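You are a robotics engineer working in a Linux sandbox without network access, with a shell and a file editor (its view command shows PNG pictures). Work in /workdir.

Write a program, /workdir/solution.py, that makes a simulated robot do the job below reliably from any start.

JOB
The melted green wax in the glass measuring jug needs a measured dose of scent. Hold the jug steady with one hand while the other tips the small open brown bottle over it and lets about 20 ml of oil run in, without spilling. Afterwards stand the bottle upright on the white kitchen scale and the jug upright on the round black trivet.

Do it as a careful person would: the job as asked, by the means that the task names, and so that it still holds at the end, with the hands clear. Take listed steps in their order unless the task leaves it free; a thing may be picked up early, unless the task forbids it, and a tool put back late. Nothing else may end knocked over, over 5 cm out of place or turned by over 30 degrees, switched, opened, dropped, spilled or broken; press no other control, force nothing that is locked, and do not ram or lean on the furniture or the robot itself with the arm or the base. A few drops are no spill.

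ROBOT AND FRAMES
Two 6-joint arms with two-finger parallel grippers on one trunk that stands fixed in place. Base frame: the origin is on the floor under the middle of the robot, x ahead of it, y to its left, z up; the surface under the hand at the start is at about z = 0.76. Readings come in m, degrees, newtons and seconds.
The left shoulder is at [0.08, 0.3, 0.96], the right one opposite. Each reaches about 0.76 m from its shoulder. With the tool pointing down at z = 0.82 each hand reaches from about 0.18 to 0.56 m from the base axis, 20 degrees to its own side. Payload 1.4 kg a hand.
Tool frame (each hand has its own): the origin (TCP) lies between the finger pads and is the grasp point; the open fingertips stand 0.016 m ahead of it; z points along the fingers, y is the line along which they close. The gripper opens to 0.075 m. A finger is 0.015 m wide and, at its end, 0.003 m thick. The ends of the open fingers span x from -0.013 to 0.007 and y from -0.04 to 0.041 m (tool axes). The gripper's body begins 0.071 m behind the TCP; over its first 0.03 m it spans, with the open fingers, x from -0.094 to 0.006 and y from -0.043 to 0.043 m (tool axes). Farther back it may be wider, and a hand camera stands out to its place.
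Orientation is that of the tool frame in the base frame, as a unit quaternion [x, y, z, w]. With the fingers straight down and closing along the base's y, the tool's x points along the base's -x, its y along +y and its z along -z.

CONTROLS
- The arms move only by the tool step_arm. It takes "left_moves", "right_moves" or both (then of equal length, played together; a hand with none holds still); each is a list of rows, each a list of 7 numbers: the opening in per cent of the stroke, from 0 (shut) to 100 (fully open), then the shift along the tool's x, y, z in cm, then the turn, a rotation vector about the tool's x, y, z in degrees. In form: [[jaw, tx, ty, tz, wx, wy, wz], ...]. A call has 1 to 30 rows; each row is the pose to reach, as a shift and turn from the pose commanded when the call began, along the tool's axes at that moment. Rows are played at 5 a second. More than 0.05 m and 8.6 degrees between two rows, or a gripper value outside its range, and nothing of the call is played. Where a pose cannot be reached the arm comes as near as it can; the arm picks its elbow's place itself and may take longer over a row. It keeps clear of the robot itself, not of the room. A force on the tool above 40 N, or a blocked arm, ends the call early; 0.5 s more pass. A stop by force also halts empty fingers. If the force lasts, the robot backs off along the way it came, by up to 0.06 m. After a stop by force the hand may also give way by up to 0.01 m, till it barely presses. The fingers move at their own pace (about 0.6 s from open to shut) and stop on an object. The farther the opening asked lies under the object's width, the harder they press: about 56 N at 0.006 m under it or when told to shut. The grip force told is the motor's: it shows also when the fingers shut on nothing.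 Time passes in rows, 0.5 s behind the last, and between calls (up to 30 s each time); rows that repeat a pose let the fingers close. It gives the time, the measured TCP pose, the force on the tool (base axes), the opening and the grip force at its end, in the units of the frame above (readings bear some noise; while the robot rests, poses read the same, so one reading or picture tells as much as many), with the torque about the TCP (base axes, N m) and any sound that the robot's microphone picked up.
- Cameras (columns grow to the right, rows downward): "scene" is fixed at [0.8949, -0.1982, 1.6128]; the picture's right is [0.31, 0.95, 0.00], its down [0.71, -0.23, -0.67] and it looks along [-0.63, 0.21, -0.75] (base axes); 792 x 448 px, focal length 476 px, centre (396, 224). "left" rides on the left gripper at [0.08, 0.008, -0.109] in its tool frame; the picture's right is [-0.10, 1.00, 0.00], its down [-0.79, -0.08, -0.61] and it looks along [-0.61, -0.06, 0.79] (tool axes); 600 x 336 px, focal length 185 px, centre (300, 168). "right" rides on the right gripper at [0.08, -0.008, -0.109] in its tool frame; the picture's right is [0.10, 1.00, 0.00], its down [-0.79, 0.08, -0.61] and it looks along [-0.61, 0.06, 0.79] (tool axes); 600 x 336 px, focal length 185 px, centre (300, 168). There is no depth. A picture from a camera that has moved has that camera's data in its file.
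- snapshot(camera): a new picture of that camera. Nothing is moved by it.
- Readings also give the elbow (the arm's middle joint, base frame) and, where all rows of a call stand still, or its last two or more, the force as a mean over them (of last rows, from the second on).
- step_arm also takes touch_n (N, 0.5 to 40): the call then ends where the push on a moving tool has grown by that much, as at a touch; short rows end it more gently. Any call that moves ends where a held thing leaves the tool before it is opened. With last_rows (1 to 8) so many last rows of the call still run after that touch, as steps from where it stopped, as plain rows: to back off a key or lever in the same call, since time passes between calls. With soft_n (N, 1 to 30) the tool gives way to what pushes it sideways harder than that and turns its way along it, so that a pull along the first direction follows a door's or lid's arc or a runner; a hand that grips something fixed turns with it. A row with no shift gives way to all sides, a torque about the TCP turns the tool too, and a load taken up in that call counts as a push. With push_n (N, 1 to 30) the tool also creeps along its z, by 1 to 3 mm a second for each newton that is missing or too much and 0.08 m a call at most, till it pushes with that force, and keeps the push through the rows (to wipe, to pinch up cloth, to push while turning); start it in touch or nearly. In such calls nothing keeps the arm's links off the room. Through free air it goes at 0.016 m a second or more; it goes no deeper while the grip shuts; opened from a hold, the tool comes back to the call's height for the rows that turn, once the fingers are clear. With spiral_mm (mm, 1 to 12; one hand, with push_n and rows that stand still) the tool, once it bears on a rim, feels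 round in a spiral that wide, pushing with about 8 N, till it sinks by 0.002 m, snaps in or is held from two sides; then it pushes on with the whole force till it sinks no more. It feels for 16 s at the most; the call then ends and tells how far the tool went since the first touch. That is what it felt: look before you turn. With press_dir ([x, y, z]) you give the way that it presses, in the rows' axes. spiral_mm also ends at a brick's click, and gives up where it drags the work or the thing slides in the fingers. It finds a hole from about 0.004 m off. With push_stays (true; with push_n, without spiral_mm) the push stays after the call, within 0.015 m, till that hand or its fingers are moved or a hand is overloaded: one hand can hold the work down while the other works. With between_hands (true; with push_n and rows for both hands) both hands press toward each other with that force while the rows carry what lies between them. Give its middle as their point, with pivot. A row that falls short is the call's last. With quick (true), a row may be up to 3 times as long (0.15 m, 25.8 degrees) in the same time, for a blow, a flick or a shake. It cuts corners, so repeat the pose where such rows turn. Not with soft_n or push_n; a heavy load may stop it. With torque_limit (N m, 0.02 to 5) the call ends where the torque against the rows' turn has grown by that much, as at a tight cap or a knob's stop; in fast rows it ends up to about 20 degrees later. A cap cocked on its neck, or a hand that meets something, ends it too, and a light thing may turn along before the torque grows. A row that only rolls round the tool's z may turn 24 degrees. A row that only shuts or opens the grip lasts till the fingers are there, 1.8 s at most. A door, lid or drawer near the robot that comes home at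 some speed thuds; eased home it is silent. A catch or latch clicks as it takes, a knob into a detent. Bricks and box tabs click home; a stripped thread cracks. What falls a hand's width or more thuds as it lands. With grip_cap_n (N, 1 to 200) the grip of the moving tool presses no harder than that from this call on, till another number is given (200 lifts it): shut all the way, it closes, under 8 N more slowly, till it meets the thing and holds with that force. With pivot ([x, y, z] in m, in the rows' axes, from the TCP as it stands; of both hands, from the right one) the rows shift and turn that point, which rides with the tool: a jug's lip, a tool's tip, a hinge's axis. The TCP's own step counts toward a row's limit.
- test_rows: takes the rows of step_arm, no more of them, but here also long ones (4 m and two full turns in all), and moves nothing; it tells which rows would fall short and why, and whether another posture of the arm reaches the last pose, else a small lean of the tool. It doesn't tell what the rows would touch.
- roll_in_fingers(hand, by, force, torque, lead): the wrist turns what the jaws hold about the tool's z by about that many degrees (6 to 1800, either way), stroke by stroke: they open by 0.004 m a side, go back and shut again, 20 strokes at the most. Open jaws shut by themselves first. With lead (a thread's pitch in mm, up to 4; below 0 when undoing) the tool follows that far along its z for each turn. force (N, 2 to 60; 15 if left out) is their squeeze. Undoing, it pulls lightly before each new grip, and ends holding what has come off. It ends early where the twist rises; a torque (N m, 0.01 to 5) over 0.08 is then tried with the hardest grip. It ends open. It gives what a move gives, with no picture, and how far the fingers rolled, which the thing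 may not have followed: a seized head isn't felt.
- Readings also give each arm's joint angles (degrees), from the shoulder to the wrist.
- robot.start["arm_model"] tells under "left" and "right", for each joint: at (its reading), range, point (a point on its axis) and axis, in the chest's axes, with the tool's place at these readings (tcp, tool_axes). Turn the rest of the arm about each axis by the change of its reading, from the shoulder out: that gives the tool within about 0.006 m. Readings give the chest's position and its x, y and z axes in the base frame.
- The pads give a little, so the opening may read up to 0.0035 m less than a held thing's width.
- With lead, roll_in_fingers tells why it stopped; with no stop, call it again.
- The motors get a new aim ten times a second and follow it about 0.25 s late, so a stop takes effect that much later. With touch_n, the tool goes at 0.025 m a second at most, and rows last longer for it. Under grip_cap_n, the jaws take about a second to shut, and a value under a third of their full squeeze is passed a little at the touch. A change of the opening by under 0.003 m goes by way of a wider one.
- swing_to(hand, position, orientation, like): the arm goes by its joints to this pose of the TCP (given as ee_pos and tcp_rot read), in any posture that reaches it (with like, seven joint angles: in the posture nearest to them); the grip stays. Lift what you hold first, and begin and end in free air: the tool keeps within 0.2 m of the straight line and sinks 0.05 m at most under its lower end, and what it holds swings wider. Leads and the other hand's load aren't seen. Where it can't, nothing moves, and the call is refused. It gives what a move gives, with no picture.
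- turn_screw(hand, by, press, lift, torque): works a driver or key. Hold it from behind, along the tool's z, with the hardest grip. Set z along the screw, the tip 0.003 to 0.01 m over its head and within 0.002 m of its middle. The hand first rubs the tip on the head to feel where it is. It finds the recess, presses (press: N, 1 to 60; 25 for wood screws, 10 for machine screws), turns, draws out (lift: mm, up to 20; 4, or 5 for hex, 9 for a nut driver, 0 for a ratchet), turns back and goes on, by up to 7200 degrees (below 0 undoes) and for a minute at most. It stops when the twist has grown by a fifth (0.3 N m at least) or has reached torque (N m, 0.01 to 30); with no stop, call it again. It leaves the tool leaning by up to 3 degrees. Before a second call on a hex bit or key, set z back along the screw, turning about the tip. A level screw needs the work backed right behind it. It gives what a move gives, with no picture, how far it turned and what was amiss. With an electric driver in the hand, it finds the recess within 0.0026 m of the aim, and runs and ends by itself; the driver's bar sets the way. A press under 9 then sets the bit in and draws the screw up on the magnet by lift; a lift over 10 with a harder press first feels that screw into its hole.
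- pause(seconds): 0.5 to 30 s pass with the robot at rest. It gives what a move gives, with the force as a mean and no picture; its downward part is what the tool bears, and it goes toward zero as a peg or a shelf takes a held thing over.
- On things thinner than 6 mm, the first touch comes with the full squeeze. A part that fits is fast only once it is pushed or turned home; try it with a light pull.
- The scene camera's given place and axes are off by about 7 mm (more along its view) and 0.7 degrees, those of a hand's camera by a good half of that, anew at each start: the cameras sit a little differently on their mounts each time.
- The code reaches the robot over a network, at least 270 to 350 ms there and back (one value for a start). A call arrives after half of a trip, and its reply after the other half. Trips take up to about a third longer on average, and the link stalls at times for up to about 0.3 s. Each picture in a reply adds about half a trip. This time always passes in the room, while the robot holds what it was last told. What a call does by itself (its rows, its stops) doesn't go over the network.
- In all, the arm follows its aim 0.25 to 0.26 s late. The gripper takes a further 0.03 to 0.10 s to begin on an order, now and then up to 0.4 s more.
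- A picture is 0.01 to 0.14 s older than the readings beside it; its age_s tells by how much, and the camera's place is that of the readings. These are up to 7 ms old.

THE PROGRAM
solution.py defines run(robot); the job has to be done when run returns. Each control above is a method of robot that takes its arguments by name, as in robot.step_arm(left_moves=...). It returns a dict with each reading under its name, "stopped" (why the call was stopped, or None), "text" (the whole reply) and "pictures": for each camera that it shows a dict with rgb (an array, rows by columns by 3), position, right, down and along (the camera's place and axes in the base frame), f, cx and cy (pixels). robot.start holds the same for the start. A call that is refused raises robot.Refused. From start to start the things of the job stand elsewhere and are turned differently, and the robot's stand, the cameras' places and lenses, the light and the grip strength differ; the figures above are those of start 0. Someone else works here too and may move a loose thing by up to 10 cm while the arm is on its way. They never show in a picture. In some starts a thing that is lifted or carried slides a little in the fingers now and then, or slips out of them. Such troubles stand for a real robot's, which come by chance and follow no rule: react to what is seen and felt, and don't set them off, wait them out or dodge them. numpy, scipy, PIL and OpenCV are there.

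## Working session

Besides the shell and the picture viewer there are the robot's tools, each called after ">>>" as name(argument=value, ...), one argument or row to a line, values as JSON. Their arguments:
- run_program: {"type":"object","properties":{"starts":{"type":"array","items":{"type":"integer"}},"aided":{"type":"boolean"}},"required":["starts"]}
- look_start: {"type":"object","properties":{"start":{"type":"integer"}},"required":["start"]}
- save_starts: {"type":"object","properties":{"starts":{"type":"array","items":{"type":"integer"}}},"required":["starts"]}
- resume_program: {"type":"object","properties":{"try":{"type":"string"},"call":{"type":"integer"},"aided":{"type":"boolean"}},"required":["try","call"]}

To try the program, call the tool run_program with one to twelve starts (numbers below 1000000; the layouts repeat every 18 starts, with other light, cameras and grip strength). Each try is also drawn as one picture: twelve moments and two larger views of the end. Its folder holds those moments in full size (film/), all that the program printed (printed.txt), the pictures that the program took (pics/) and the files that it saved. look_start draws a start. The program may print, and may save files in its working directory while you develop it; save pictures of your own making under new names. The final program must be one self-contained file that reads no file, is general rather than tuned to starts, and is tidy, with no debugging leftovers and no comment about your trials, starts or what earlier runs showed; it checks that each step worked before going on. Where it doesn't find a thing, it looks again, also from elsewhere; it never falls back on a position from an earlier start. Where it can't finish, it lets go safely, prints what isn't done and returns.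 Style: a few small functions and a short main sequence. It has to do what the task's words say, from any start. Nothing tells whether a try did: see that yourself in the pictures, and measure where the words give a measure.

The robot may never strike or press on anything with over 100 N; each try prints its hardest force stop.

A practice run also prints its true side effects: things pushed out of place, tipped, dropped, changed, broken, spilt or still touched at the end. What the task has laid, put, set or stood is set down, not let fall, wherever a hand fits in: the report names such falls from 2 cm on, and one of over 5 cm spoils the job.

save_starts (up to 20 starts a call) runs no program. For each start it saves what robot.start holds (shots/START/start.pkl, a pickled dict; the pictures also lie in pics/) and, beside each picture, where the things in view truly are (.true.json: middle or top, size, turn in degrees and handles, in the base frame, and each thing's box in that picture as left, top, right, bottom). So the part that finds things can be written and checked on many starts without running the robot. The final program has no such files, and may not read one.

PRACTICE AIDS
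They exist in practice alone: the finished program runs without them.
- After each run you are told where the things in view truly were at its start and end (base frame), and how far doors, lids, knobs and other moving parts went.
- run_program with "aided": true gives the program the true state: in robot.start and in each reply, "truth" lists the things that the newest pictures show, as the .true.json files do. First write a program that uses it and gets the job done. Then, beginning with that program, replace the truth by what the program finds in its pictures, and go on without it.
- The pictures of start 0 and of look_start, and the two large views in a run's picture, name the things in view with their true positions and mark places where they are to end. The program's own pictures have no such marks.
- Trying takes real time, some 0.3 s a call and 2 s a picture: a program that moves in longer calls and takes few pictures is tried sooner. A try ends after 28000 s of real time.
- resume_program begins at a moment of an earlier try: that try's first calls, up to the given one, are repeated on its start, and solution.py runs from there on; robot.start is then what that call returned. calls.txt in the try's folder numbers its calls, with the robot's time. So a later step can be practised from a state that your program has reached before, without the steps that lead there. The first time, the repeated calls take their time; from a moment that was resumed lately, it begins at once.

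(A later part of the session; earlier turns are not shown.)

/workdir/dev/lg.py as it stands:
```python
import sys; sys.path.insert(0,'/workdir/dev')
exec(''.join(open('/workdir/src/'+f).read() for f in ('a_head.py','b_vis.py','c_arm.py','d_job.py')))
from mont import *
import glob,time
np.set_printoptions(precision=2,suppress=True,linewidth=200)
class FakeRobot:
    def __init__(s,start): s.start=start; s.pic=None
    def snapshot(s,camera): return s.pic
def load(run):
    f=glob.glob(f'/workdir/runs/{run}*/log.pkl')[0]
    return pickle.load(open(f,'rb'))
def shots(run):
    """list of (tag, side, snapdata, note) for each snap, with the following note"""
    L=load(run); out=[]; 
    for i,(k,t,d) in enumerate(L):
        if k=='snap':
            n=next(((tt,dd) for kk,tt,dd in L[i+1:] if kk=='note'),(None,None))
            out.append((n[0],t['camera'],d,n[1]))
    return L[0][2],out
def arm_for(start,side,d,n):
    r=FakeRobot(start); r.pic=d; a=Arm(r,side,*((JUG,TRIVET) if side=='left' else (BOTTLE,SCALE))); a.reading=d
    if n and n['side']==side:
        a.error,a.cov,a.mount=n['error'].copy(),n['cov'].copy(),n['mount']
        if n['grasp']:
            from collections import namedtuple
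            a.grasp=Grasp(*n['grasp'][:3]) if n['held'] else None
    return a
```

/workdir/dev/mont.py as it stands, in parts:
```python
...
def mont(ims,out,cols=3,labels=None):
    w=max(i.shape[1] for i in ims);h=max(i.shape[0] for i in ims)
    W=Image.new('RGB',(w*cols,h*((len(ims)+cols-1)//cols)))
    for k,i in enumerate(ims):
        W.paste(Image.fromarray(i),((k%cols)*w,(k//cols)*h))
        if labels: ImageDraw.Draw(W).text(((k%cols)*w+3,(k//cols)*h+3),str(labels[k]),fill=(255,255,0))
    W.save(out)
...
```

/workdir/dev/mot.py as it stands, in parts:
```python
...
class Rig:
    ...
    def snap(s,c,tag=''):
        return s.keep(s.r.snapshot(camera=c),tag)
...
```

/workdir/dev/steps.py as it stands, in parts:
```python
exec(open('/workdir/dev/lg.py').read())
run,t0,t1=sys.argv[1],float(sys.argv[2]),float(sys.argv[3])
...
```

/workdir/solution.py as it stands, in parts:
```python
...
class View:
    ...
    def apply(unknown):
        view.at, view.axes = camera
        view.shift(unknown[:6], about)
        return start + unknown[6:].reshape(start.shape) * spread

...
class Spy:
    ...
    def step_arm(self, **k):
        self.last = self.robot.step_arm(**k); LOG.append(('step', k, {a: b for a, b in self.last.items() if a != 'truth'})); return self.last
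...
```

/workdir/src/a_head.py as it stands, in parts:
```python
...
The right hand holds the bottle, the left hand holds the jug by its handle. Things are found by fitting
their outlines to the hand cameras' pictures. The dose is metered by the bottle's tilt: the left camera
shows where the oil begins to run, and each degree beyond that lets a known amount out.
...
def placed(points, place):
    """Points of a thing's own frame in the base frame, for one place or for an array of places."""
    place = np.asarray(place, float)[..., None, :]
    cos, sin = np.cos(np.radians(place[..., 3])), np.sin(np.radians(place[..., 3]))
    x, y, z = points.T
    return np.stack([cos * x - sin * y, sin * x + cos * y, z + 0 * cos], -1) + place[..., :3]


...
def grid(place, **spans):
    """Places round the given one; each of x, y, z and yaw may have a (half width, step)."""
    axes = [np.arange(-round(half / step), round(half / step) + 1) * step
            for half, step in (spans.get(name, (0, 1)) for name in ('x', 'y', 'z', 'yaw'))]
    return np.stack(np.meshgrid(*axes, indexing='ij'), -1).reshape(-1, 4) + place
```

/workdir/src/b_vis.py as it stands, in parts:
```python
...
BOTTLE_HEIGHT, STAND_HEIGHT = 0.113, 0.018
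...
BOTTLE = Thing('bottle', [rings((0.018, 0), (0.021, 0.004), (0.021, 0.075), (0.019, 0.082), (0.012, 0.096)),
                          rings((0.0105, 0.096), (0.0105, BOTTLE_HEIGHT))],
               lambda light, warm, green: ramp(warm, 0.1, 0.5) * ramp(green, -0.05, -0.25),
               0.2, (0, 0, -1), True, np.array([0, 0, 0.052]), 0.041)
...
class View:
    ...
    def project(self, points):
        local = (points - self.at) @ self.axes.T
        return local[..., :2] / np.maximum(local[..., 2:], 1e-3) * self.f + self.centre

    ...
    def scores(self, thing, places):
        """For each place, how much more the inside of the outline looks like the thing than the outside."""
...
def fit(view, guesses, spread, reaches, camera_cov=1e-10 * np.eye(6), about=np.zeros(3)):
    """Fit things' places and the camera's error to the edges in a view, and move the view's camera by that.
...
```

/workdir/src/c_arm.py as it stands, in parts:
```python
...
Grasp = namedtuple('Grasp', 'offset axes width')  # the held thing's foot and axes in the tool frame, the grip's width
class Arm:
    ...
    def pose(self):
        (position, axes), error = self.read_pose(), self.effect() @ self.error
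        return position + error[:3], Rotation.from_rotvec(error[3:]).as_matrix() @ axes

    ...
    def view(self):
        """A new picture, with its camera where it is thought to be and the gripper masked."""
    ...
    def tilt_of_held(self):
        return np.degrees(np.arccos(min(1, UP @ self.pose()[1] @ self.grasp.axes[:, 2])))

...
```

>>> run_program(
  starts=[44,11,0,17],
  aided=true,
)

```text
start 44: the program ran to its end; ended at 827 s after 540 calls; force stops 0; side effects: none; picture: runs/015_start44/film.png
truly, at the start (base frame, m): glass measuring jug middle [0.506, 0.228, 0.809], turned 5.0 degrees; fragrance oil bottle middle [0.565, -0.051, 0.816], turned -102.0 degrees; kitchen scale pan top [0.548, -0.25, 0.778], turned -90.0 degrees; trivet top [0.426, -0.002, 0.778], turned -14.0 degrees; kitchen scale tare button middle [0.444, -0.305, 0.779], slid to -0.0 (shut 0.0, open 0.002); lid middle [0.48, -0.4, 0.768], turned -90.0 degrees; kitchen scale middle [0.53, -0.25, 0.769], turned -90.0 degrees; candle lighter middle [0.395, -0.62, 0.774], turned -90.0 degrees; lighter button middle [0.395, -0.593, 0.79], slid to -0.0 (shut 0.0, open 0.004); trivet middle [0.426, -0.002, 0.769], turned -14.0 degrees; sponge middle [0.475, -0.63, 0.776]; spoon rest middle [0.725, -0.42, 0.774], turned -6.0 degrees; craft stick middle [0.72, 0.485, 0.761], turned -92.0 degrees; craft stick middle [0.732, 0.474, 0.761], turned -91.0 degrees; spoon middle [0.47, 0.67, 0.769], turned 5.0 degrees; craft stick middle [0.747, 0.491, 0.761], turned -90.0 degrees
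truly, at the end (base frame, m): glass measuring jug middle [0.433, 0.005, 0.827], turned -102.0 degrees; fragrance oil bottle middle [0.562, -0.254, 0.834], turned -126.0 degrees; kitchen scale pan top [0.548, -0.25, 0.778], turned -90.0 degrees; kitchen scale tare button middle [0.444, -0.305, 0.779], slid to -0.0 (shut 0.0, open 0.002); kitchen scale middle [0.53, -0.25, 0.769], turned -90.0 degrees; trivet middle [0.426, -0.002, 0.769], turned -14.0 degrees; lid middle [0.48, -0.4, 0.768], turned -90.0 degrees; candle lighter middle [0.395, -0.62, 0.774], turned -90.0 degrees; spoon rest middle [0.725, -0.42, 0.774], turned -6.0 degrees; candle wick middle [0.718, -0.016, 0.828]; sponge middle [0.475, -0.63, 0.776]; wicked paper cup middle [0.746, -0.008, 0.804], turned -50.0 degrees; wicked paper cup middle [0.817, -0.099, 0.804], turned -65.0 degrees
truly, parts that move: kitchen scale tare button slides from 0 (shut) to 2 (open) mm: -0 at the start, -0 to -0 on the way, -0 at the end; lighter button slides from 0 (shut) to 4 (open) mm: -0 at the start, -0 to -0 on the way, -0 at the end
Trouble: the bottle slipped in the fingers
Trouble: the jug slipped in the fingers
Trouble: no oil is seen to run into the jug
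Trouble: the bottle slipped in the fingers

start 11: the program ran to its end; ended at 405 s after 263 calls; force stops 0; side effects: none; picture: runs/015_start11/film.png
truly, at the start (base frame, m): glass measuring jug middle [0.453, 0.213, 0.809], turned -81.0 degrees; fragrance oil bottle middle [0.424, -0.11, 0.816], turned -116.0 degrees; kitchen scale pan top [0.498, -0.25, 0.778], turned -90.0 degrees; trivet top [0.461, 0.021, 0.778], turned -6.0 degrees; kitchen scale tare button middle [0.394, -0.305, 0.779], slid to -0.0 (shut 0.0, open 0.002); kitchen scale middle [0.48, -0.25, 0.769], turned -90.0 degrees; lid middle [0.43, -0.4, 0.768], turned -90.0 degrees; candle lighter middle [0.345, -0.62, 0.774], turned -90.0 degrees; trivet middle [0.461, 0.021, 0.769], turned -6.0 degrees; lighter button middle [0.345, -0.593, 0.79], slid to -0.0 (shut 0.0, open 0.004); spoon rest middle [0.675, -0.42, 0.774], turned -6.0 degrees; sponge middle [0.425, -0.63, 0.776]; craft stick middle [0.712, 0.469, 0.761], turned -88.0 degrees; spoon middle [0.42, 0.67, 0.769], turned 5.0 degrees; candle wick middle [0.668, -0.016, 0.828]; craft stick middle [0.737, 0.497, 0.761], turned -81.0 degrees
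truly, at the end (base frame, m): glass measuring jug middle [0.465, 0.038, 0.827], turned -98.0 degrees; fragrance oil bottle middle [0.494, -0.254, 0.834], turned -134.0 degrees; kitchen scale pan top [0.498, -0.25, 0.778], turned -90.0 degrees; trivet top [0.461, 0.021, 0.778], turned -6.0 degrees; kitchen scale tare button middle [0.394, -0.305, 0.779], slid to -0.0 (shut 0.0, open 0.002); kitchen scale middle [0.48, -0.25, 0.769], turned -90.0 degrees; trivet middle [0.461, 0.021, 0.769], turned -6.0 degrees; lid middle [0.43, -0.4, 0.768], turned -90.0 degrees; candle wick middle [0.668, -0.016, 0.828]; candle lighter middle [0.345, -0.62, 0.774], turned -90.0 degrees; lighter button middle [0.345, -0.593, 0.79], slid to -0.0 (shut 0.0, open 0.004); wicked paper cup middle [0.696, -0.008, 0.804], turned -50.0 degrees; spoon rest middle [0.675, -0.42, 0.774], turned -6.0 degrees; sponge middle [0.425, -0.63, 0.776]; polka dot tray middle [0.753, 0.021, 0.78], turned -112.0 degrees; wicked paper cup middle [0.767, -0.099, 0.804], turned -65.0 degrees
truly, parts that move: kitchen scale tare button slides from 0 (shut) to 2 (open) mm: -0 at the start, -0 to -0 on the way, -0 at the end; lighter button slides from 0 (shut) to 4 (open) mm: -0 at the start, -0 to -0 on the way, -0 at the end
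Trouble: the bottle slipped in the fingers

start 0: the program ran to its end; ended at 415 s after 281 calls; force stops 0; side effects: none; picture: runs/015_start0/film.png
truly, at the start (base frame, m): glass measuring jug middle [0.379, 0.232, 0.809], turned -166.0 degrees; fragrance oil bottle middle [0.463, 0.037, 0.816], turned 53.0 degrees; kitchen scale pan top [0.448, -0.25, 0.778], turned -90.0 degrees; trivet top [0.325, -0.012, 0.778], turned 97.0 degrees; kitchen scale tare button middle [0.344, -0.305, 0.779], slid to -0.0 (shut 0.0, open 0.002); kitchen scale middle [0.43, -0.25, 0.769], turned -90.0 degrees; lid middle [0.38, -0.4, 0.768], turned -90.0 degrees; spoon rest middle [0.625, -0.42, 0.774], turned -6.0 degrees; candle lighter middle [0.295, -0.62, 0.774], turned -90.0 degrees; craft stick middle [0.62, 0.485, 0.761], turned -92.0 degrees; craft stick middle [0.632, 0.474, 0.761], turned -91.0 degrees; trivet middle [0.325, -0.012, 0.769], turned 97.0 degrees; lighter button middle [0.295, -0.593, 0.79], slid to -0.0 (shut 0.0, open 0.004); craft stick middle [0.662, 0.469, 0.761], turned -88.0 degrees; craft stick middle [0.647, 0.491, 0.761], turned -90.0 degrees; sponge middle [0.375, -0.63, 0.776]
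truly, at the end (base frame, m): glass measuring jug middle [0.346, -0.007, 0.827], turned -113.0 degrees; fragrance oil bottle middle [0.44, -0.252, 0.834], turned 21.0 degrees; kitchen scale pan top [0.448, -0.25, 0.778], turned -90.0 degrees; kitchen scale tare button middle [0.344, -0.305, 0.779], slid to -0.0 (shut 0.0, open 0.002); kitchen scale middle [0.43, -0.25, 0.769], turned -90.0 degrees; trivet middle [0.325, -0.012, 0.769], turned 97.0 degrees; lid middle [0.38, -0.4, 0.768], turned -90.0 degrees; candle lighter middle [0.295, -0.62, 0.774], turned -90.0 degrees; candle wick middle [0.618, -0.016, 0.828]; lighter button middle [0.295, -0.593, 0.79], slid to -0.0 (shut 0.0, open 0.004); spoon rest middle [0.625, -0.42, 0.774], turned -6.0 degrees; wicked paper cup middle [0.646, -0.008, 0.804], turned -50.0 degrees; sponge middle [0.375, -0.63, 0.776]; candle wick middle [0.698, 0.056, 0.836]; wicked paper cup middle [0.687, 0.084, 0.804], turned -10.0 degrees; wicked paper cup middle [0.717, -0.099, 0.804], turned -65.0 degrees
truly, parts that move: kitchen scale tare button slides from 0 (shut) to 2 (open) mm: -0 at the start, -0 to -0 on the way, -0 at the end; lighter button slides from 0 (shut) to 4 (open) mm: -0 at the start, -0 to -0 on the way, -0 at the end

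start 17: the program ran to its end; ended at 431 s after 288 calls; force stops 0; side effects: none; picture: runs/015_start17/film.png
truly, at the start (base frame, m): glass measuring jug middle [0.451, 0.247, 0.809], turned 138.0 degrees; fragrance oil bottle middle [0.451, -0.112, 0.816], turned -55.0 degrees; kitchen scale pan top [0.548, -0.25, 0.778], turned -90.0 degrees; trivet top [0.519, 0.068, 0.778], turned -94.0 degrees; kitchen scale tare button middle [0.444, -0.305, 0.779], slid to -0.0 (shut 0.0, open 0.002); lid middle [0.48, -0.4, 0.768], turned -90.0 degrees; kitchen scale middle [0.53, -0.25, 0.769], turned -90.0 degrees; trivet middle [0.519, 0.068, 0.769], turned -94.0 degrees; candle lighter middle [0.395, -0.62, 0.774], turned -90.0 degrees; lighter button middle [0.395, -0.593, 0.79], slid to -0.0 (shut 0.0, open 0.004); sponge middle [0.475, -0.63, 0.776]; spoon rest middle [0.725, -0.42, 0.774], turned -6.0 degrees; craft stick middle [0.72, 0.485, 0.761], turned -92.0 degrees; craft stick middle [0.732, 0.474, 0.761], turned -91.0 degrees; spoon middle [0.47, 0.67, 0.769], turned 5.0 degrees; craft stick middle [0.747, 0.491, 0.761], turned -90.0 degrees
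truly, at the end (base frame, m): glass measuring jug middle [0.522, 0.078, 0.827], turned -90.0 degrees; fragrance oil bottle middle [0.551, -0.249, 0.834], turned -74.0 degrees; kitchen scale pan top [0.548, -0.25, 0.778], turned -90.0 degrees; trivet top [0.519, 0.068, 0.778], turned -93.0 degrees; kitchen scale tare button middle [0.444, -0.305, 0.779], slid to -0.0 (shut 0.0, open 0.002); trivet middle [0.519, 0.068, 0.769], turned -93.0 degrees; kitchen scale middle [0.53, -0.25, 0.769], turned -90.0 degrees; lid middle [0.48, -0.4, 0.768], turned -90.0 degrees; candle wick middle [0.718, -0.016, 0.828]; wicked paper cup middle [0.746, -0.008, 0.804], turned -50.0 degrees; candle wick middle [0.798, 0.056, 0.836]; wicked paper cup middle [0.787, 0.084, 0.804], turned -10.0 degrees; candle lighter middle [0.395, -0.62, 0.774], turned -90.0 degrees; lighter button middle [0.395, -0.593, 0.79], slid to -0.0 (shut 0.0, open 0.004); spoon rest middle [0.725, -0.42, 0.774], turned -6.0 degrees; polka dot tray middle [0.803, 0.021, 0.78], turned -112.0 degrees
truly, parts that move: kitchen scale tare button slides from 0 (shut) to 2 (open) mm: -0 at the start, -0 to -0 on the way, -0 at the end; lighter button slides from 0 (shut) to 4 (open) mm: -0 at the start, -0 to -0 on the way, -0 at the end
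```

```bash
cd /workdir; cut -c1-150 runs/015_start44/notes.txt | sed 's/  */ /g; s/\. / /g; s/\.\]/]/' | head -150
```

```text
 4.7 #1 r survey w75.0 | bottle z0 off [-2 -2 1] t0 | trivet z0 off [-3 -3 0.] t0 | scale z0 off [ 1 -2 0.] t0
 15.0 #2 r take_bottle w75.0 | bottle z0 off [0 3 1] t0
 18.4 #3 r take_bottle w75.0 | bottle z0 off [-0 4 1] t0
 21.6 #4 r take_bottle w75.0 | bottle z0 off [-1 5 1] t0
 24.7 #5 r take_bottle w75.0 | bottle z0 off [-2 6 1] t0
 27.6 #5 r take w40.8 F53 tcp [ 2 0 53] | bottle z-0 off [-2 6 0.] t0
 27.6 #6 r WATCH w40.8 offset [ -3 -10] moved 0 | scale z0 off [ 1 -2 0.] t0
 31.9 #7 r grip/hold_o w40.8 tilt 1.1 | bottle z1 off [-2 4 0] t1
 37.1 #9 r grip/hold_o w40.8 tilt 2.4 | bottle z4 off [-3 3 1] t3
 42.1 #11 r grip/hold_o w40.8 tilt 0.5 | bottle z13 off [-1 5 1] t1
 48.2 #13 r grip/hold_o w40.2 tilt 1.7 | bottle z22 off [ 4 3 21] t4
 !! the bottle slipped in the fingers in hold_over_stand/check_grip
 71.5 #16 r release w40.1 Fz 7.3 | bottle z1 off [ 5 7 -0] t6
 87.2 #17 r survey w75.1 | bottle z0 off [-2 -2 1] t0 | trivet z0 off [-3 -2 0.] t0 | scale z0 off [ 1 -2 0.] t0
 95.8 #18 r take_bottle w75.1 | bottle z0 off [3 1 1] t0
 99.2 #19 r take_bottle w75.1 | bottle z0 off [2 1 1] t0
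102.7 #20 r take_bottle w75.1 | bottle z0 off [1 2 1] t0
105.8 #21 r take_bottle w75.1 | bottle z0 off [2 3 1] t0
109.1 #21 r take w39.8 F53 tcp [ 2 0 54] | bottle z-0 off [2 2 0.] t0
114.1 #23 r grip/hold_o w39.8 tilt 3.4 | bottle z7 off [-1 1 1] t4
119.5 #25 r grip/hold_o w39.8 tilt 0.2 | bottle z34 off [2 2 1] t0
125.2 #27 r grip/hold_o w39.8 tilt 0.3 | bottle z34 off [2 2 0] t1
130.9 #29 r grip/hold_o w39.8 tilt 0.1 | bottle z31 off [3 2 0] t0
136.4 #31 r grip/hold_o w39.8 tilt 0.3 | bottle z33 off [ 3 1 -1] t1
141.8 #33 r grip/hold_o w39.8 tilt 0.5 | bottle z31 off [ 4 1 -0] t1
147.1 #35 r grip/hold_o w39.8 tilt 0.4 | bottle z32 off [ 4 1 -1] t1
152.2 #37 r grip/hold_o w39.8 tilt 0.1 | bottle z33 off [ 3 0 -1] t0
158.1 #40 l survey w75.0 | jug z0 off [-2 -3 0] t0 az+175 | trivet z0 off [-10 1 0.] t0
165.2 #41 l find_jug w75.0 | jug z0 off [-1 1 0] t0 az+175
170.5 #42 l find_jug w75.0 | jug z0 off [-2 2 0] t0 az+175
170.5 #42 l HANDLE w75.0 | jug z0 off [-2 2 0] t0 az-2
175.9 #43 l take_handle w75.0 | jug z0 off [-2 0 0] t0 az-2
179.4 #44 l take_handle w75.0 
183.1 #45 l take_handle w75.0 
185.7 #45 l take w12.0 F53 tcp [72 0 82] | jug z-0 off [-2 -1 -0.] t0 az-2
203.9 #46 l release w12.0 Fz 8.2 | jug z-0 off [-2 -0 -1] t1 az-3
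221.1 #47 l take_handle w74.9 | jug z0 off [-2 2 0] t0 az-4
225.2 #48 l take_handle w74.9 | jug z0 off [-3 2 0] t0 az-2
229.4 #49 l take_handle w74.9 | jug z0 off [-3 3 0] t0 az-2
232.3 #49 l take w11.9 F54 tcp [70 0 83] | jug z0 off [-2 3 0.] t0 az-2
232.3 #50 l WATCH w11.9 offset [-18 -4] moved 0 | trivet z0 off [-10 1 0.] t0
236.0 #51 l grip/hold_o w11.9 tilt 0.3 | jug z1 off [-3 2 1] t0 az-1
240.5 #53 l grip/hold_o w11.9 tilt 2.6 | jug z3 off [-4 3 -0] t3 az-1
244.9 #55 l grip/hold_o w11.9 tilt 2.1 | jug z7 off [-3 4 1] t3 az-1
249.1 #57 l grip/hold_o w11.9 tilt 1.8 | jug z9 off [-2 4 1] t2 az-0
253.4 #59 l grip/hold_o w11.9 tilt 0.4 | jug z15 off [-2 2 1] t1 az-1
258.4 #61 l grip/hold_o w11.9 tilt 0.4 | jug z16 off [-2 1 1] t0 az-1
263.1 #63 l grip/hold_o w11.9 tilt 0.2 | jug z17 off [-2 1 1] t1 az-1
267.5 #66 l release w0.0 Fz 0.0 | jug z48 off [ 4 -39 48] t0 az+4
286.4 #68 l survey w75.1 | jug z0 off [-3 0 0] t0 az-92 | trivet z0 off [-7 1 0.] t0
297.1 #69 l find_jug w75.1 | jug z0 off [-2 1 0] t0 az-92
302.2 #70 l find_jug w75.1 | jug z0 off [-2 2 0] t0 az-92
302.2 #70 l HANDLE w75.1 | jug z0 off [-2 2 0] t0 az-2
310.3 #71 l take_handle w75.1 | jug z0 off [-2 2 0] t0 az-2
312.8 #72 l take_handle w75.1 | jug z0 off [-2 2 0] t0 az-1
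315.8 #73 l take_handle w75.1 | jug z0 off [-2 2 0] t0 az-1
318.7 #73 l take w12.1 F53 tcp [70 0 83] | jug z0 off [-3 3 0.] t0 az-1
322.4 #75 l grip/hold_o w12.1 tilt 0.0 | jug z0 off [-3 3 0] t0 az-1
327.0 #77 l grip/hold_o w12.1 tilt 2.1 | jug z2 off [-3 4 0] t2 az-0
331.3 #79 l grip/hold_o w12.1 tilt 2.1 | jug z8 off [-3 3 1] t2 az-1
335.6 #81 l grip/hold_o w12.1 tilt 1.2 | jug z12 off [-2 3 1] t1 az-1
340.4 #83 l grip/hold_o w12.1 tilt 0.5 | jug z14 off [-2 0 1] t1 az-1
345.2 #85 l grip/hold_o w12.1 tilt 0.3 | jug z17 off [-3 -0 1] t1 az-1
350.1 #87 l grip/hold_o w12.1 tilt 0.2 | jug z18 off [-2 -1 2] t0 az-1
354.5 #89 l grip/hold_o w12.1 tilt 0.3 | jug z29 off [-2 -0 1] t1 az-1
359.4 #91 l grip/hold_o w12.1 tilt 0.4 | jug z37 off [-3 -0 2] t1 az-1
364.2 #93 l grip/hold_o w12.1 tilt 0.3 | jug z37 off [-3 -0 2] t1 az-2
369.2 #95 l grip/hold_o w12.1 tilt 0.6 | jug z39 off [-3 -0 1] t1 az-1
374.1 #97 l grip/hold_o w12.1 tilt 0.4 | jug z36 off [-3 -1 2] t1 az-1
378.4 #99 l grip/hold_o w12.1 tilt 0.2 | jug z33 off [-3 -1 2] t1 az-2
381.3 #101 r grip/dose w39.9 tilt 1.9 | bottle z26 off [ 1 1 -0] t2
397.0 #102 r dose w39.9 | trivet z0 off [-1 1 0] t0
399.2 #103 r grip/dose w39.9 tilt 43.5 | bottle z123 off [ 27 -21 9] t39
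406.5 #104 l grip/find_b w12.1 tilt 0.2 btilt 74.02 (67.0) | jug z33 off [-3 -1 2] t1 az-1
409.7 #105 l grip/find_b w12.1 tilt 0.2 btilt 76.21 (69.0) | jug z33 off [-3 -1 2] t1 az-1
412.8 #106 l grip/find_b w12.1 tilt 0.2 btilt 76.55 (70.0) | jug z33 off [-3 -1 2] t1 az-1
415.9 #107 l grip/find_b w12.1 tilt 0.2 btilt 77.02 (70.0) | jug z33 off [-3 -1 3] t1 az-1
419.0 #108 l grip/find_b w12.1 tilt 0.1 btilt 77.78 (71.0) | jug z33 off [-2 -1 3] t1 az-1
422.3 #109 l grip/find_b w12.1 tilt 0.1 btilt 78.13 (71.0) | jug z33 off [-2 -1 3] t1 az-1
425.5 #110 l grip/find_b w12.1 tilt 0.1 btilt 78.59 (71.0) | jug z33 off [-2 -1 3] t1 az-1
428.6 #111 l grip/find_b w12.1 tilt 0.1 btilt 78.97 (72.0) | jug z33 off [-2 -0 3] t1 az-1
431.8 #112 l grip/find_b w12.1 tilt 0.1 btilt 79.50 (73.0) | jug z33 off [-2 -0 3] t1 az-1
434.9 #113 l grip/find_b w12.1 tilt 0.1 btilt 79.99 (73.0) | jug z33 off [-2 -0 3] t1 az-1
438.0 #114 l grip/find_b w12.1 tilt 0.1 btilt 80.57 (74.0) | jug z33 off [-2 -0 3] t1 az-1
441.1 #115 l grip/find_b w12.1 tilt 0.1 btilt 81.16 (74.0) | jug z33 off [-2 -1 3] t1 az-1
444.2 #116 l grip/find_b w12.1 tilt 0.1 btilt 81.47 (74.0) | jug z33 off [-2 -1 3] t1 az-1
447.3 #117 l grip/find_b w12.1 tilt 0.1 btilt 82.50 (75.0) | jug z33 off [-2 -1 3] t1 az-1
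450.4 #118 l grip/find_b w12.1 tilt 0.1 btilt 82.63 (76.0) | jug z33 off [-2 -1 3] t1 az-1
453.5 #119 l grip/find_b w12.1 tilt 0.1 btilt 83.01 (76.0) | jug z33 off [-2 -1 3] t1 az-1
456.7 #120 l grip/find_b w12.1 tilt 0.1 btilt 83.52 (76.0) | jug z33 off [-2 -1 3] t1 az-1
459.8 #121 l grip/find_b w12.1 tilt 0.1 btilt 84.21 (77.0) | jug z33 off [-2 -1 3] t1 az-1
462.9 #122 l grip/find_b w12.1 tilt 0.1 btilt 84.48 (77.0) | jug z33 off [-2 -1 3] t1 az-1
478.9 #124 r grip/hold_o w39.9 tilt 1.5 | bottle z124 off [-0 9 2] t13
485.6 #126 r grip/hold_o w39.9 tilt 0.3 | bottle z92 off [3 8 3] t12
492.3 #128 r grip/hold_o w39.9 tilt 0.3 | bottle z64 off [6 8 2] t12
498.6 #130 r grip/hold_o w39.9 tilt 0.8 | bottle z39 off [8 6 1] t12
505.0 #132 r grip/hold_o w39.9 tilt 0.2 | bottle z32 off [9 5 2] t12
511.3 #134 r grip/hold_o w39.9 tilt 0.2 | bottle z29 off [10 4 1] t11
516.3 #136 r grip/hold_o w39.9 tilt 0.3 | bottle z29 off [10 3 1] t11
522.3 #140 r grip/dose w39.9 tilt 0.3 | bottle z29 off [10 3 1] t11
538.3 #141 r dose w39.9 | jug z33 off [-1 -2 4] t1 az-1 | trivet z0 off [-1 1 0.] t0
 !! the bottle slipped in the fingers in dose/check_grip
573.6 #143 r release w39.7 Fz 3.8 | bottle z20 off [17 6 1] t18
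585.2 #144 r survey w75.0 | bottle z18 off [-2 -3 1] t0 | trivet z0 off [-1 -3 0.] t0 | scale z0 off [-0 -4 0.] t0
593.6 #145 r take_bottle w75.0 | bottle z18 off [ 3 -2 1] t0
597.0 #146 r take_bottle w75.0 | bottle z18 off [ 2 -2 1] t0
600.1 #147 r take_bottle w75.0 | bottle z18 off [2 0 1] t0
603.1 #148 r take_bottle w75.0 | bottle z18 off [1 3 1] t0
606.3 #148 r take w40.9 F53 tcp [ 3 0 54] | bottle z18 off [2 0 0.] t0
610.7 #150 r grip/hold_o w40.9 tilt 1.3 | bottle z19 off [0 3 0] t1
615.6 #152 r grip/hold_o w40.9 tilt 0.9 | bottle z28 off [-0 3 1] t1
620.9 #154 r grip/hold_o w40.9 tilt 0.6 | bottle z31 off [ 1 -0 1] t1
625.6 #156 r grip/hold_o w40.9 tilt 0.2 | bottle z32 off [2 1 0] t0
630.2 #159 r grip/dose w40.9 tilt 0.2 | bottle z32 off [2 1 0] t0
646.2 #160 r dose w40.6 | trivet z0 off [-2 0 0] t0
648.4 #161 r grip/dose w40.6 tilt 43.4 | bottle z133 off [ 23 -27 16] t42
655.7 #162 l grip/find_b w12.1 tilt 0.4 btilt 74.22 (73.0) | jug z32 off [-2 -1 3] t1 az-1
659.0 #163 l grip/find_b w12.1 tilt 0.4 btilt 76.16 (75.0) | jug z32 off [-2 -1 3] t1 az-1
662.0 #164 l grip/find_b w12.1 tilt 0.4 btilt 76.58 (75.0) | jug z32 off [-2 -1 3] t1 az-1
665.1 #165 l grip/find_b w12.1 tilt 0.4 btilt 77.10 (76.0) | jug z32 off [-2 -1 4] t1 az-1
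668.2 #166 l grip/find_b w12.1 tilt 0.4 btilt 77.54 (76.0) | jug z32 off [-2 -1 4] t1 az-1
671.2 #167 l grip/find_b w12.1 tilt 0.4 btilt 78.03 (77.0) | jug z32 off [-2 -1 4] t1 az-1
674.3 #168 l grip/find_b w12.1 tilt 0.4 btilt 78.66 (77.0) | jug z32 off [-2 -1 4] t1 az-1
677.3 #169 l grip/find_b w12.1 tilt 0.4 btilt 79.30 (78.0) | jug z32 off [-2 -1 4] t1 az-1
680.6 #170 l grip/find_b w12.1 tilt 0.4 btilt 79.66 (78.0) | jug z32 off [-2 -1 4] t1 az-1
683.7 #171 l grip/find_b w12.1 tilt 0.4 btilt 79.96 (79.0) | jug z32 off [-2 -1 4] t1 az-1
686.8 #172 l grip/find_b w12.1 tilt 0.4 btilt 80.44 (79.0) | jug z32 off [-2 -1 4] t1 az-1
BRIM 80.20
689.9 #173 l grip/dose w12.1 tilt 0.4 btilt 81.50 (80.0) | jug z32 off [-2 -1 4] t1 az-1
693.0 #174 l grip/dose w12.1 tilt 0.4 btilt 82.69 (81.0) | jug z32 off [-2 -1 4] t1 az-1
696.2 #175 l grip/dose w12.1 tilt 0.4 btilt 83.77 (82.0) | jug z32 off [-2 -1 4] t1 az-1
699.4 #176 l grip/dose w12.1 tilt 0.4 btilt 85.08 (84.0) | jug z32 off [-2 -1 4] t1 az-1
702.4 #177 l grip/dose w12.1 tilt 0.4 btilt 85.36 (84.0) | jug z32 off [-2 -1 4] t1 az-1
705.5 #178 l grip/dose w12.1 tilt 0.4 btilt 85.76 (84.0) | jug z32 off [-2 -1 4] t1 az-1
727.4 #180 r grip/hold_o w40.6 tilt 1.7 | bottle z120 off [-2 1 -0] t2
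734.0 #182 r grip/hold_o w40.4 tilt 0.7 | bottle z89 off [ 0 2 -1] t1
740.4 #184 r grip/hold_o w40.4 tilt 0.6 | bottle z63 off [ 3 2 -1] t1
746.6 #186 r grip/hold_o w40.4 tilt 0.3 | bottle z37 off [ 3 2 -1] t1
752.9 #188 r grip/hold_o w39.9 tilt 0.1 | bottle z31 off [4 2 0] t1
759.1 #190 r grip/hold_o w39.9 tilt 0.5 | bottle z29 off [ 4 1 -0] t1
764.2 #192 r grip/hold_o w39.9 tilt 0.6 | bottle z29 off [4 1 0] t1
780.4 #194 r release w39.9 Fz 5.3 | bottle z19 off [ 9 1 -1] t7
792.5 #195 r put_on_stand w75.1 | bottle z18 off [ 0 -2 1] t0 | scale z0 off [ 1 -2 0.] t0
792.5 #197 l put_on_stand w12.1 | trivet z0 off [-1 -1 0] t0
810.0 #199 l release w12.1 Fz 1.9 | jug z21 off [-2 -5 2] t3 az-1
826.0 #200 l put_on_stand w75.1 | jug z18 off [-1 -5 0] t0 az-2 | trivet z0 off [-4 -2 0.] t0
```

```bash
cd /workdir; cat > dev/sumry.py <<'E'
# short summary of runs: python3 dev/sumry.py 015  -> text, and /tmp/m.png with the scale displays
exec(open('/workdir/dev/lg.py').read())
import re,os
ims=[];lab=[]
for f in sorted(glob.glob(f'/workdir/runs/{sys.argv[1]}*'),key=lambda f:int(f.split('start')[-1])):
    run=os.path.basename(f); L=pickle.load(open(f+'/log.pkl','rb')); txt=open(f+'/notes.txt').read()
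    N=[(t,d) for k,t,d in L if k=='note']
    bt=[(float(a),float(b)) for a,b in re.findall(r'btilt ([\d.]+) \(([\d.]+)\)',txt)]
    lag=np.mean([a-b for a,b in bt[-10:]]) if bt else 0
    rel=re.findall(r'(\w) release +w([\d.]+) Fz (\S+) \| \w+ z(\S+)(?: off (\[.*?\]) t(\d+))?',txt)
    print(run,'brim',re.findall(r'BRIM (\S+)',txt),'end',bt[-1][0] if bt else '','lag %.1f'%lag,'| w',re.findall(r'r take +w([\d.]+)',txt),'| rel',' '.join('%s:F%s,z%s,t%s'%(r[0],r[2],r[3],r[5]) for r in rel),'| moved',re.findall(r'moved ([1-9]\d*)',txt),'| t',txt.strip().split('\n')[-1][:5],open(f+'/printed.txt').read().strip().replace('\n','; ').replace('Trouble: ',''))
    last=None
    for i,(k,t,d) in enumerate(L):
        if k=='note' and t=='put_on_stand' and d['side']=='right' and 'scale' in d['found']:
            s=next(dd for kk,tt,dd in L[i::-1] if kk=='snap'); last=(s,d)
    if last:
        s,n=last; a=arm_for(L[0][2],'right',s,n); v=a.view(); P=n['found']['scale']
        X,Y=np.meshgrid(np.linspace(.055,-.055,220),np.linspace(-.065,-.11,90))
        px=v.project(placed(np.c_[Y.ravel(),X.ravel(),np.full(X.size,STAND_HEIGHT)],P)).reshape(90,220,2).astype(np.float32)
        ims.append(cv2.remap(s['pictures']['right']['rgb'],px[...,0],px[...,1],cv2.INTER_CUBIC)); lab.append(run[4:])
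if ims: mont(ims,'/tmp/m.png',4,lab)
E
python3 dev/sumry.py 015; for s in 11; do grep -v "find_b\|grip/dose  *w1\|survey\|take_" runs/015_start$s/notes.txt | cut -c1-150 | sed 's/  */ /g; s/\. / /g; s/\.\]/]/; s/grip.hold_o//' | awk 'NR<16 || / r /'; done
```

```text
015_start0 brim ['79.68'] end 85.36 lag 1.4 | w ['40.3'] | rel l:F5.2,z-0,t2 r:F2.1,z17,t1 l:F1.4,z24,t2 | moved [] | t 414.1 
015_start11 brim ['79.98'] end 86.0 lag 1.0 | w ['41.2', '41.4'] | rel r:F3.2,z-4,t1 r:F0.6,z17,t1 l:F-2.4,z18,t2 | moved [] | t 403.9 the bottle slipped in the fingers
015_start17 brim ['79.92'] end 85.55 lag 0.5 | w ['40.9'] | rel l:F9.2,z-4,t5 r:F0.6,z16,t0 l:F2.7,z19,t2 | moved [] | t 430.5 
015_start44 brim ['80.20'] end 85.76 lag 1.5 | w ['40.8', '39.8', '40.9'] | rel r:F7.3,z1,t6 l:F8.2,z-0,t1 l:F0.0,z48,t0 r:F3.8,z20,t18 r:F5.3,z19,t7 l:F1.9,z21,t3 | moved [] | t 826.0 the bottle slipped in the fingers; the jug slipped in the fingers; no oil is seen to run into the jug; the bottle slipped in the fingers
 28.4 #5 r take w41.2 F52 tcp [-0 0 53] | bottle z0 off [2 0 1.] t0
 28.4 #6 r WATCH w41.2 offset [20 5] moved 0 | scale z0 off [5 1 0.] t0
 33.6 #7 r  w41.2 tilt 2.2 | bottle z19 off [-1 0 0] t2
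 38.0 #9 r release w29.0 Fz 3.2 | bottle z-4 off [12 8 -4] t1
 75.3 #14 r take w41.4 F52 tcp [ 1 0 54] | bottle z0 off [0 2 1.] t0
 80.3 #16 r  w41.4 tilt 2.2 | bottle z18 off [-2 2 1] t3
 85.5 #18 r  w41.4 tilt 0.1 | bottle z34 off [-0 3 1] t1
 91.3 #20 r  w41.4 tilt 0.1 | bottle z34 off [1 2 0] t1
 97.0 #22 r  w41.4 tilt 0.1 | bottle z34 off [ 1 1 -0] t1
102.9 #24 r  w41.4 tilt 0.1 | bottle z33 off [1 0 0] t1
108.5 #26 r  w41.4 tilt 0.5 | bottle z33 off [ 2 0 -1] t2
114.1 #28 r  w40.7 tilt 0.1 | bottle z33 off [2 0 0] t0
119.1 #30 r  w40.7 tilt 0.3 | bottle z34 off [ 2 0 -0] t0
131.6 #34 l find_jug w75.2 | jug z0 off [ 5 -3 0] t0 az-99
136.7 #35 l find_jug w75.2 | jug z0 off [0 1 0] t0 az-99
218.7 #66 r grip/dose w40.7 tilt 0.1 | bottle z33 off [ 2 1 -0] t0
235.8 #67 r dose w40.7 | trivet z0 off [ 3 -1 0] t0
238.0 #68 r grip/dose w40.7 tilt 43.3 | bottle z129 off [ 28 -23 15] t42
314.0 #86 r  w40.5 tilt 1.7 | bottle z120 off [-0 3 -4] t2
320.6 #88 r  w40.5 tilt 0.4 | bottle z90 off [ 1 3 -4] t1
326.9 #90 r  w40.5 tilt 0.3 | bottle z58 off [ 2 2 -3] t1
333.4 #92 r  w40.5 tilt 0.1 | bottle z35 off [ 2 1 -3] t1
339.9 #94 r  w40.5 tilt 0.5 | bottle z28 off [ 1 1 -3] t1
346.2 #96 r  w40.7 tilt 0.4 | bottle z31 off [ 1 -0 -2] t1
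352.4 #98 r  w40.7 tilt 0.0 | bottle z33 off [ 2 -0 -3] t1
362.6 #100 r release w40.7 Fz 0.6 | bottle z17 off [ 2 0 -2] t1
374.5 #101 r put_on_stand w74.4 | bottle z18 off [ 1 -1 1] t0 | scale z0 off [ 2 -1 0.] t0
```

View /tmp/m.png

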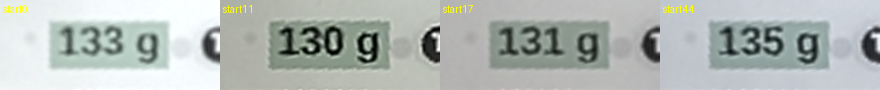

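```bash
cd /workdir; cat > /tmp/a.py <<'E'
exec(open('/workdir/dev/lg.py').read())
ims=[];lab=[]
for run in ('015_start44','015_start11','015_start0','015_start17'):
  L=load(run); start=L[0][2]; g0=None; out=[]; cnt=-1
  for i,(k,t,d) in enumerate(L):
    if k=='snap': cnt+=1; snap=d; cam=t['camera']
    if k!='note' or d['side']!='right': continue
    if t=='take': g0=Grasp(*d['grasp'][:3]); print(run,*out); out=[]
    if t.startswith('grip') and cam=='right':
        a=arm_for(start,'right',snap,d); a.grasp=g0
        view,(position,axes),(offset,inner,_)=a.view(),a.pose(),g0
        view.at, view.axes = ((view.at - position) @ axes - offset) @ inner, view.axes @ axes @ inner
        places = grid([0, 0, -0.02, 0], x=(0.024, 0.004), z=(0.04, 0.002))
        guess = places[view.scores(BOTTLE, places).argmax()]
        view.at=view.at-guess[:3]
        _,(sh,),e,cov=fit(view,[(BOTTLE,np.zeros(4))],[0,0,0,0],(7,5,3,2,2),np.diag([.008,.002,.008,.02,.2,.001])**2,-offset@inner)
        out.append('\n  #%d est%.0f true%d | x%.0f z%.0f th%.1f sd%.1f sh%.2f'%(cnt,a.tilt_of_held(),d['truth']['bottle'][4],1000*(guess[0]-e[0]),1000*(guess[2]-e[2]),np.degrees(e[4]),np.degrees(cov[4,4]**.5),sh))
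        if run=='015_start44' and cnt in (23,101,103,124,136,150,161,192): ims.append(cv2.resize(snap['pictures']['right']['rgb'][50:250,200:400],None,fx=1.5,fy=1.5)); lab.append(cnt)
  print(run,*out)
mont(ims,'/tmp/m.png',4,lab)
E
python3 /tmp/a.py | paste - - | head -60
```

```text
015_start44	015_start44 
  #7 est1 true1 | x1 z-1 th-1.9 sd1.3 sh0.89 	  #9 est2 true3 | x1 z-1 th-1.9 sd1.3 sh0.89 
  #11 est0 true1 | x1 z-1 th-2.3 sd1.2 sh0.85 	  #13 est2 true4 | x-2 z-22 th-4.0 sd0.8 sh0.76
015_start44 	  #23 est3 true4 | x0 z-0 th-2.1 sd1.3 sh0.94 
  #25 est0 true0 | x1 z-1 th-1.9 sd1.4 sh0.81 	  #27 est0 true1 | x1 z-0 th-1.2 sd1.0 sh0.81 
  #29 est0 true0 | x0 z-0 th-1.9 sd1.4 sh0.86 	  #31 est0 true1 | x0 z-0 th-1.5 sd1.0 sh1.00 
  #33 est1 true1 | x0 z0 th-1.7 sd0.9 sh0.88 	  #35 est0 true1 | x1 z1 th-1.5 sd1.3 sh0.93 
  #37 est0 true0 | x1 z0 th-1.6 sd1.3 sh0.93 	  #101 est2 true2 | x0 z-0 th-1.4 sd1.0 sh0.94 
  #103 est43 true39 | x7 z-6 th3.8 sd1.7 sh0.68 	  #124 est2 true13 | x6 z-10 th7.3 sd1.6 sh0.78 
  #126 est0 true12 | x5 z-9 th8.0 sd1.6 sh0.72 	  #128 est0 true12 | x5 z-9 th8.1 sd1.5 sh0.77 
  #130 est1 true12 | x5 z-9 th8.2 sd1.4 sh0.76 	  #132 est0 true12 | x5 z-9 th9.4 sd1.5 sh0.82 
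  #134 est0 true11 | x5 z-9 th9.2 sd1.4 sh0.88 	  #136 est0 true11 | x5 z-8 th9.2 sd1.4 sh0.88 
  #140 est0 true11 | x5 z-8 th9.2 sd1.4 sh0.90	015_start44 
  #150 est1 true1 | x1 z-0 th-2.3 sd0.8 sh0.91 	  #152 est1 true1 | x1 z-1 th-2.3 sd0.9 sh0.91 
  #154 est1 true1 | x2 z-0 th-2.3 sd0.8 sh0.90 	  #156 est0 true0 | x1 z-0 th-2.4 sd0.9 sh0.90 
  #159 est0 true0 | x1 z-0 th-2.4 sd0.9 sh0.88 	  #161 est43 true42 | x6 z-2 th-2.0 sd1.1 sh0.73 
  #180 est2 true2 | x2 z-1 th-3.5 sd1.1 sh0.87 	  #182 est1 true1 | x0 z-1 th-2.5 sd1.3 sh0.81 
  #184 est1 true1 | x-1 z-0 th-2.2 sd1.3 sh0.79 	  #186 est0 true1 | x-1 z-0 th-2.0 sd1.2 sh0.85 
  #188 est0 true1 | x-0 z-1 th-1.3 sd1.3 sh0.88 	  #190 est0 true1 | x-1 z-2 th-1.1 sd1.3 sh0.92 
  #192 est1 true1 | x-1 z-1 th-1.1 sd1.3 sh0.90	015_start11
015_start11 	  #7 est2 true2 | x1 z-0 th0.4 sd1.2 sh0.78
015_start11 	  #16 est2 true3 | x1 z-1 th1.1 sd1.2 sh0.75 
  #18 est0 true1 | x1 z-0 th1.2 sd1.1 sh0.73 	  #20 est0 true1 | x0 z-0 th-2.2 sd0.8 sh0.87 
  #22 est0 true1 | x1 z-0 th-2.3 sd0.8 sh0.83 	  #24 est0 true1 | x1 z-0 th-1.9 sd0.8 sh0.82 
  #26 est1 true2 | x0 z-0 th-2.3 sd0.8 sh0.93 	  #28 est0 true0 | x-0 z-1 th-2.6 sd0.8 sh0.91 
  #30 est0 true0 | x-1 z-1 th-2.6 sd0.8 sh0.92 	  #66 est0 true0 | x-0 z-1 th-3.2 sd0.8 sh0.92 
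  #68 est43 true42 | x1 z-2 th3.8 sd1.5 sh0.74 	  #86 est2 true2 | x-1 z-0 th-2.2 sd0.9 sh0.85 
  #88 est0 true1 | x-1 z-0 th-2.0 sd0.9 sh0.84 	  #90 est0 true1 | x-1 z0 th-2.1 sd0.9 sh0.70 
  #92 est0 true1 | x-1 z-1 th-2.3 sd0.8 sh0.83 	  #94 est0 true1 | x-1 z-0 th-2.4 sd0.8 sh0.84 
  #96 est0 true1 | x-1 z-1 th-2.0 sd0.8 sh0.93 	  #98 est0 true1 | x-1 z-1 th-2.4 sd0.9 sh0.89
015_start0	015_start0 
  #7 est1 true1 | x1 z-0 th-1.7 sd0.9 sh0.74 	  #9 est2 true2 | x0 z-1 th-1.9 sd0.8 sh0.80 
  #11 est1 true1 | x1 z-1 th-2.1 sd0.8 sh0.82 	  #13 est0 true0 | x1 z-0 th-1.9 sd0.8 sh0.80 
  #15 est1 true1 | x1 z-1 th-1.7 sd0.9 sh0.78 	  #17 est0 true0 | x1 z-1 th-1.9 sd0.8 sh0.81 
  #19 est1 true1 | x1 z-0 th-1.6 sd0.9 sh0.77 	  #21 est0 true0 | x1 z-0 th-1.9 sd0.8 sh0.78 
  #23 est0 true0 | x1 z-0 th-2.0 sd0.8 sh0.77 	  #25 est0 true0 | x1 z-1 th-1.5 sd0.9 sh0.71 
  #27 est1 true0 | x1 z-1 th-1.8 sd0.9 sh0.76 	  #29 est0 true0 | x1 z-1 th-1.6 sd0.9 sh0.80 
  #31 est1 true0 | x1 z-1 th-1.5 sd0.8 sh0.81 	  #33 est0 true0 | x2 z-0 th-1.5 sd0.9 sh0.80 
  #35 est0 true0 | x1 z-0 th-1.5 sd0.9 sh0.79 	  #75 est0 true0 | x2 z-0 th-1.8 sd0.9 sh0.81 
  #77 est45 true44 | x0 z-2 th-1.5 sd0.9 sh0.71 	  #95 est1 true2 | x1 z-0 th-1.3 sd0.9 sh0.63 
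  #97 est0 true1 | x1 z-0 th-1.5 sd0.9 sh0.75 	  #99 est0 true1 | x1 z-1 th-1.7 sd0.9 sh0.81 
  #101 est0 true1 | x1 z-1 th-1.6 sd0.8 sh0.82 	  #103 est0 true1 | x2 z-1 th-1.7 sd0.9 sh0.80 
  #105 est0 true1 | x2 z-1 th-1.7 sd0.9 sh0.80	015_start17
015_start17 	  #7 est2 true3 | x3 z-1 th-2.6 sd1.5 sh0.66 
  #9 est0 true0 | x3 z-1 th-3.5 sd1.7 sh0.73 	  #11 est1 true1 | x1 z-0 th-1.5 sd1.3 sh0.71 
  #13 est0 true1 | x2 z-1 th-2.6 sd1.4 sh0.71 	  #15 est1 true1 | x2 z-1 th-2.2 sd1.5 sh0.66 
  #17 est0 true1 | x5 z-2 th-4.6 sd1.7 sh0.78 	  #19 est0 true1 | x2 z-1 th-1.9 sd1.4 sh0.70 
  #21 est0 true1 | x4 z-1 th-3.6 sd1.7 sh0.68 	  #61 est0 true1 | x2 z-1 th-2.1 sd1.4 sh0.72 
  #63 est2 true1 | x2 z-2 th-2.7 sd1.1 sh0.64 	  #80 est1 true1 | x5 z-2 th-1.1 sd1.6 sh0.66 
  #82 est1 true2 | x3 z-1 th-3.5 sd1.4 sh0.64 	  #84 est1 true2 | x5 z-2 th-1.1 sd1.5 sh0.60 
  #86 est0 true1 | x11 z-4 th-5.7 sd1.8 sh0.50 	  #88 est0 true1 | x2 z-1 th-2.9 sd1.4 sh0.67 
  #90 est0 true1 | x2 z-2 th-2.8 sd1.0 sh0.62 	  #92 est0 true1 | x2 z-1 th-2.6 sd1.4 sh0.71 
  #94 est0 true1 | x2 z-1 th-2.5 sd1.4 sh0.72 	  #96 est0 true0 | x2 z-1 th-2.6 sd1.4 sh0.74
```

View /tmp/m.png

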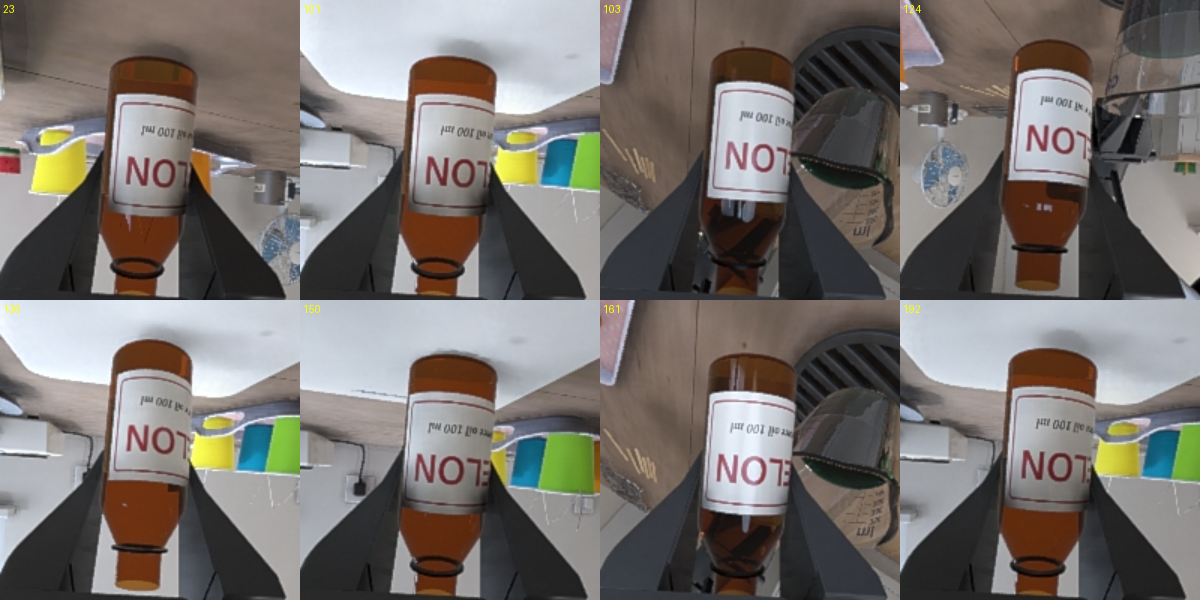

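```bash
cd /workdir
cat > /tmp/a.py <<'E'
exec(open('/workdir/dev/lg.py').read())
L=load('015_start44'); calls=[(k,t,d) for k,t,d in L if k in('step','snap')]
i=[j for j,(k,t,d) in enumerate(calls) if k=='snap'][101]
print('resume at',i+1,calls[i][2]['time_s'])
seq=[]
for k,t,d in calls[i+1:i+12]:
    if k=='step' and 'right_moves' in t: print(len(t['right_moves']),d['time_s'],d['right_grip_width'],d['right_grasp_force']); seq.append(t['right_moves'])
open('/workdir/solution.py','w').write('SEQ=%r\n'%seq+'''
import numpy as np
from scipy.spatial.transform import Rotation as Ro
def run(robot):
  first=None
  for R in SEQ:
    R=np.array(R); p=np.zeros(3); q=Ro.identity()
    for a in range(0,len(R),4):
        b=min(a+4,len(R))
        rows=[[0,*q.inv().apply(r[1:4]-p),*(q.inv()*Ro.from_rotvec(r[4:],degrees=True)).as_rotvec(degrees=True)] for r in R[a:b]]
        p,q=R[b-1,1:4],Ro.from_rotvec(R[b-1,4:],degrees=True)
        r=robot.step_arm(right_moves=[[float(x) for x in row] for row in rows])
        s=robot.snapshot(camera='right')
        j=[t for t in s['truth'] if t['name']=='fragrance oil bottle'][0]
        A=Ro.from_quat(r['right_tcp_rot'])
        if first is None: first=A.inv().apply([0,0,1])
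        print(r['time_s'],r['right_grip_width'],r['right_grasp_force'],np.round(1000*A.inv().apply(np.array(j['centre'])-r['right_ee_pos'])),j.get('tilt'),round(np.degrees(np.arccos(min(1,A.apply(first)[2])))))
''')
E
python3 /tmp/a.py; grep -n " 381\.\| 380\.\| 382\." runs/015_start44/calls.txt
```

```text
resume at 251 381.3
4 383.8 0.0399 53.0
30 390.7 0.0399 52.7
2 391.9 0.0399 52.6
21 397.0 0.0399 52.6
1 399.2 0.0399 52.5
15 404.0 0.0399 52.8
3 405.4 0.0399 52.6
250:250 381.3 s step_arm
251:251 381.7 s snapshot
```

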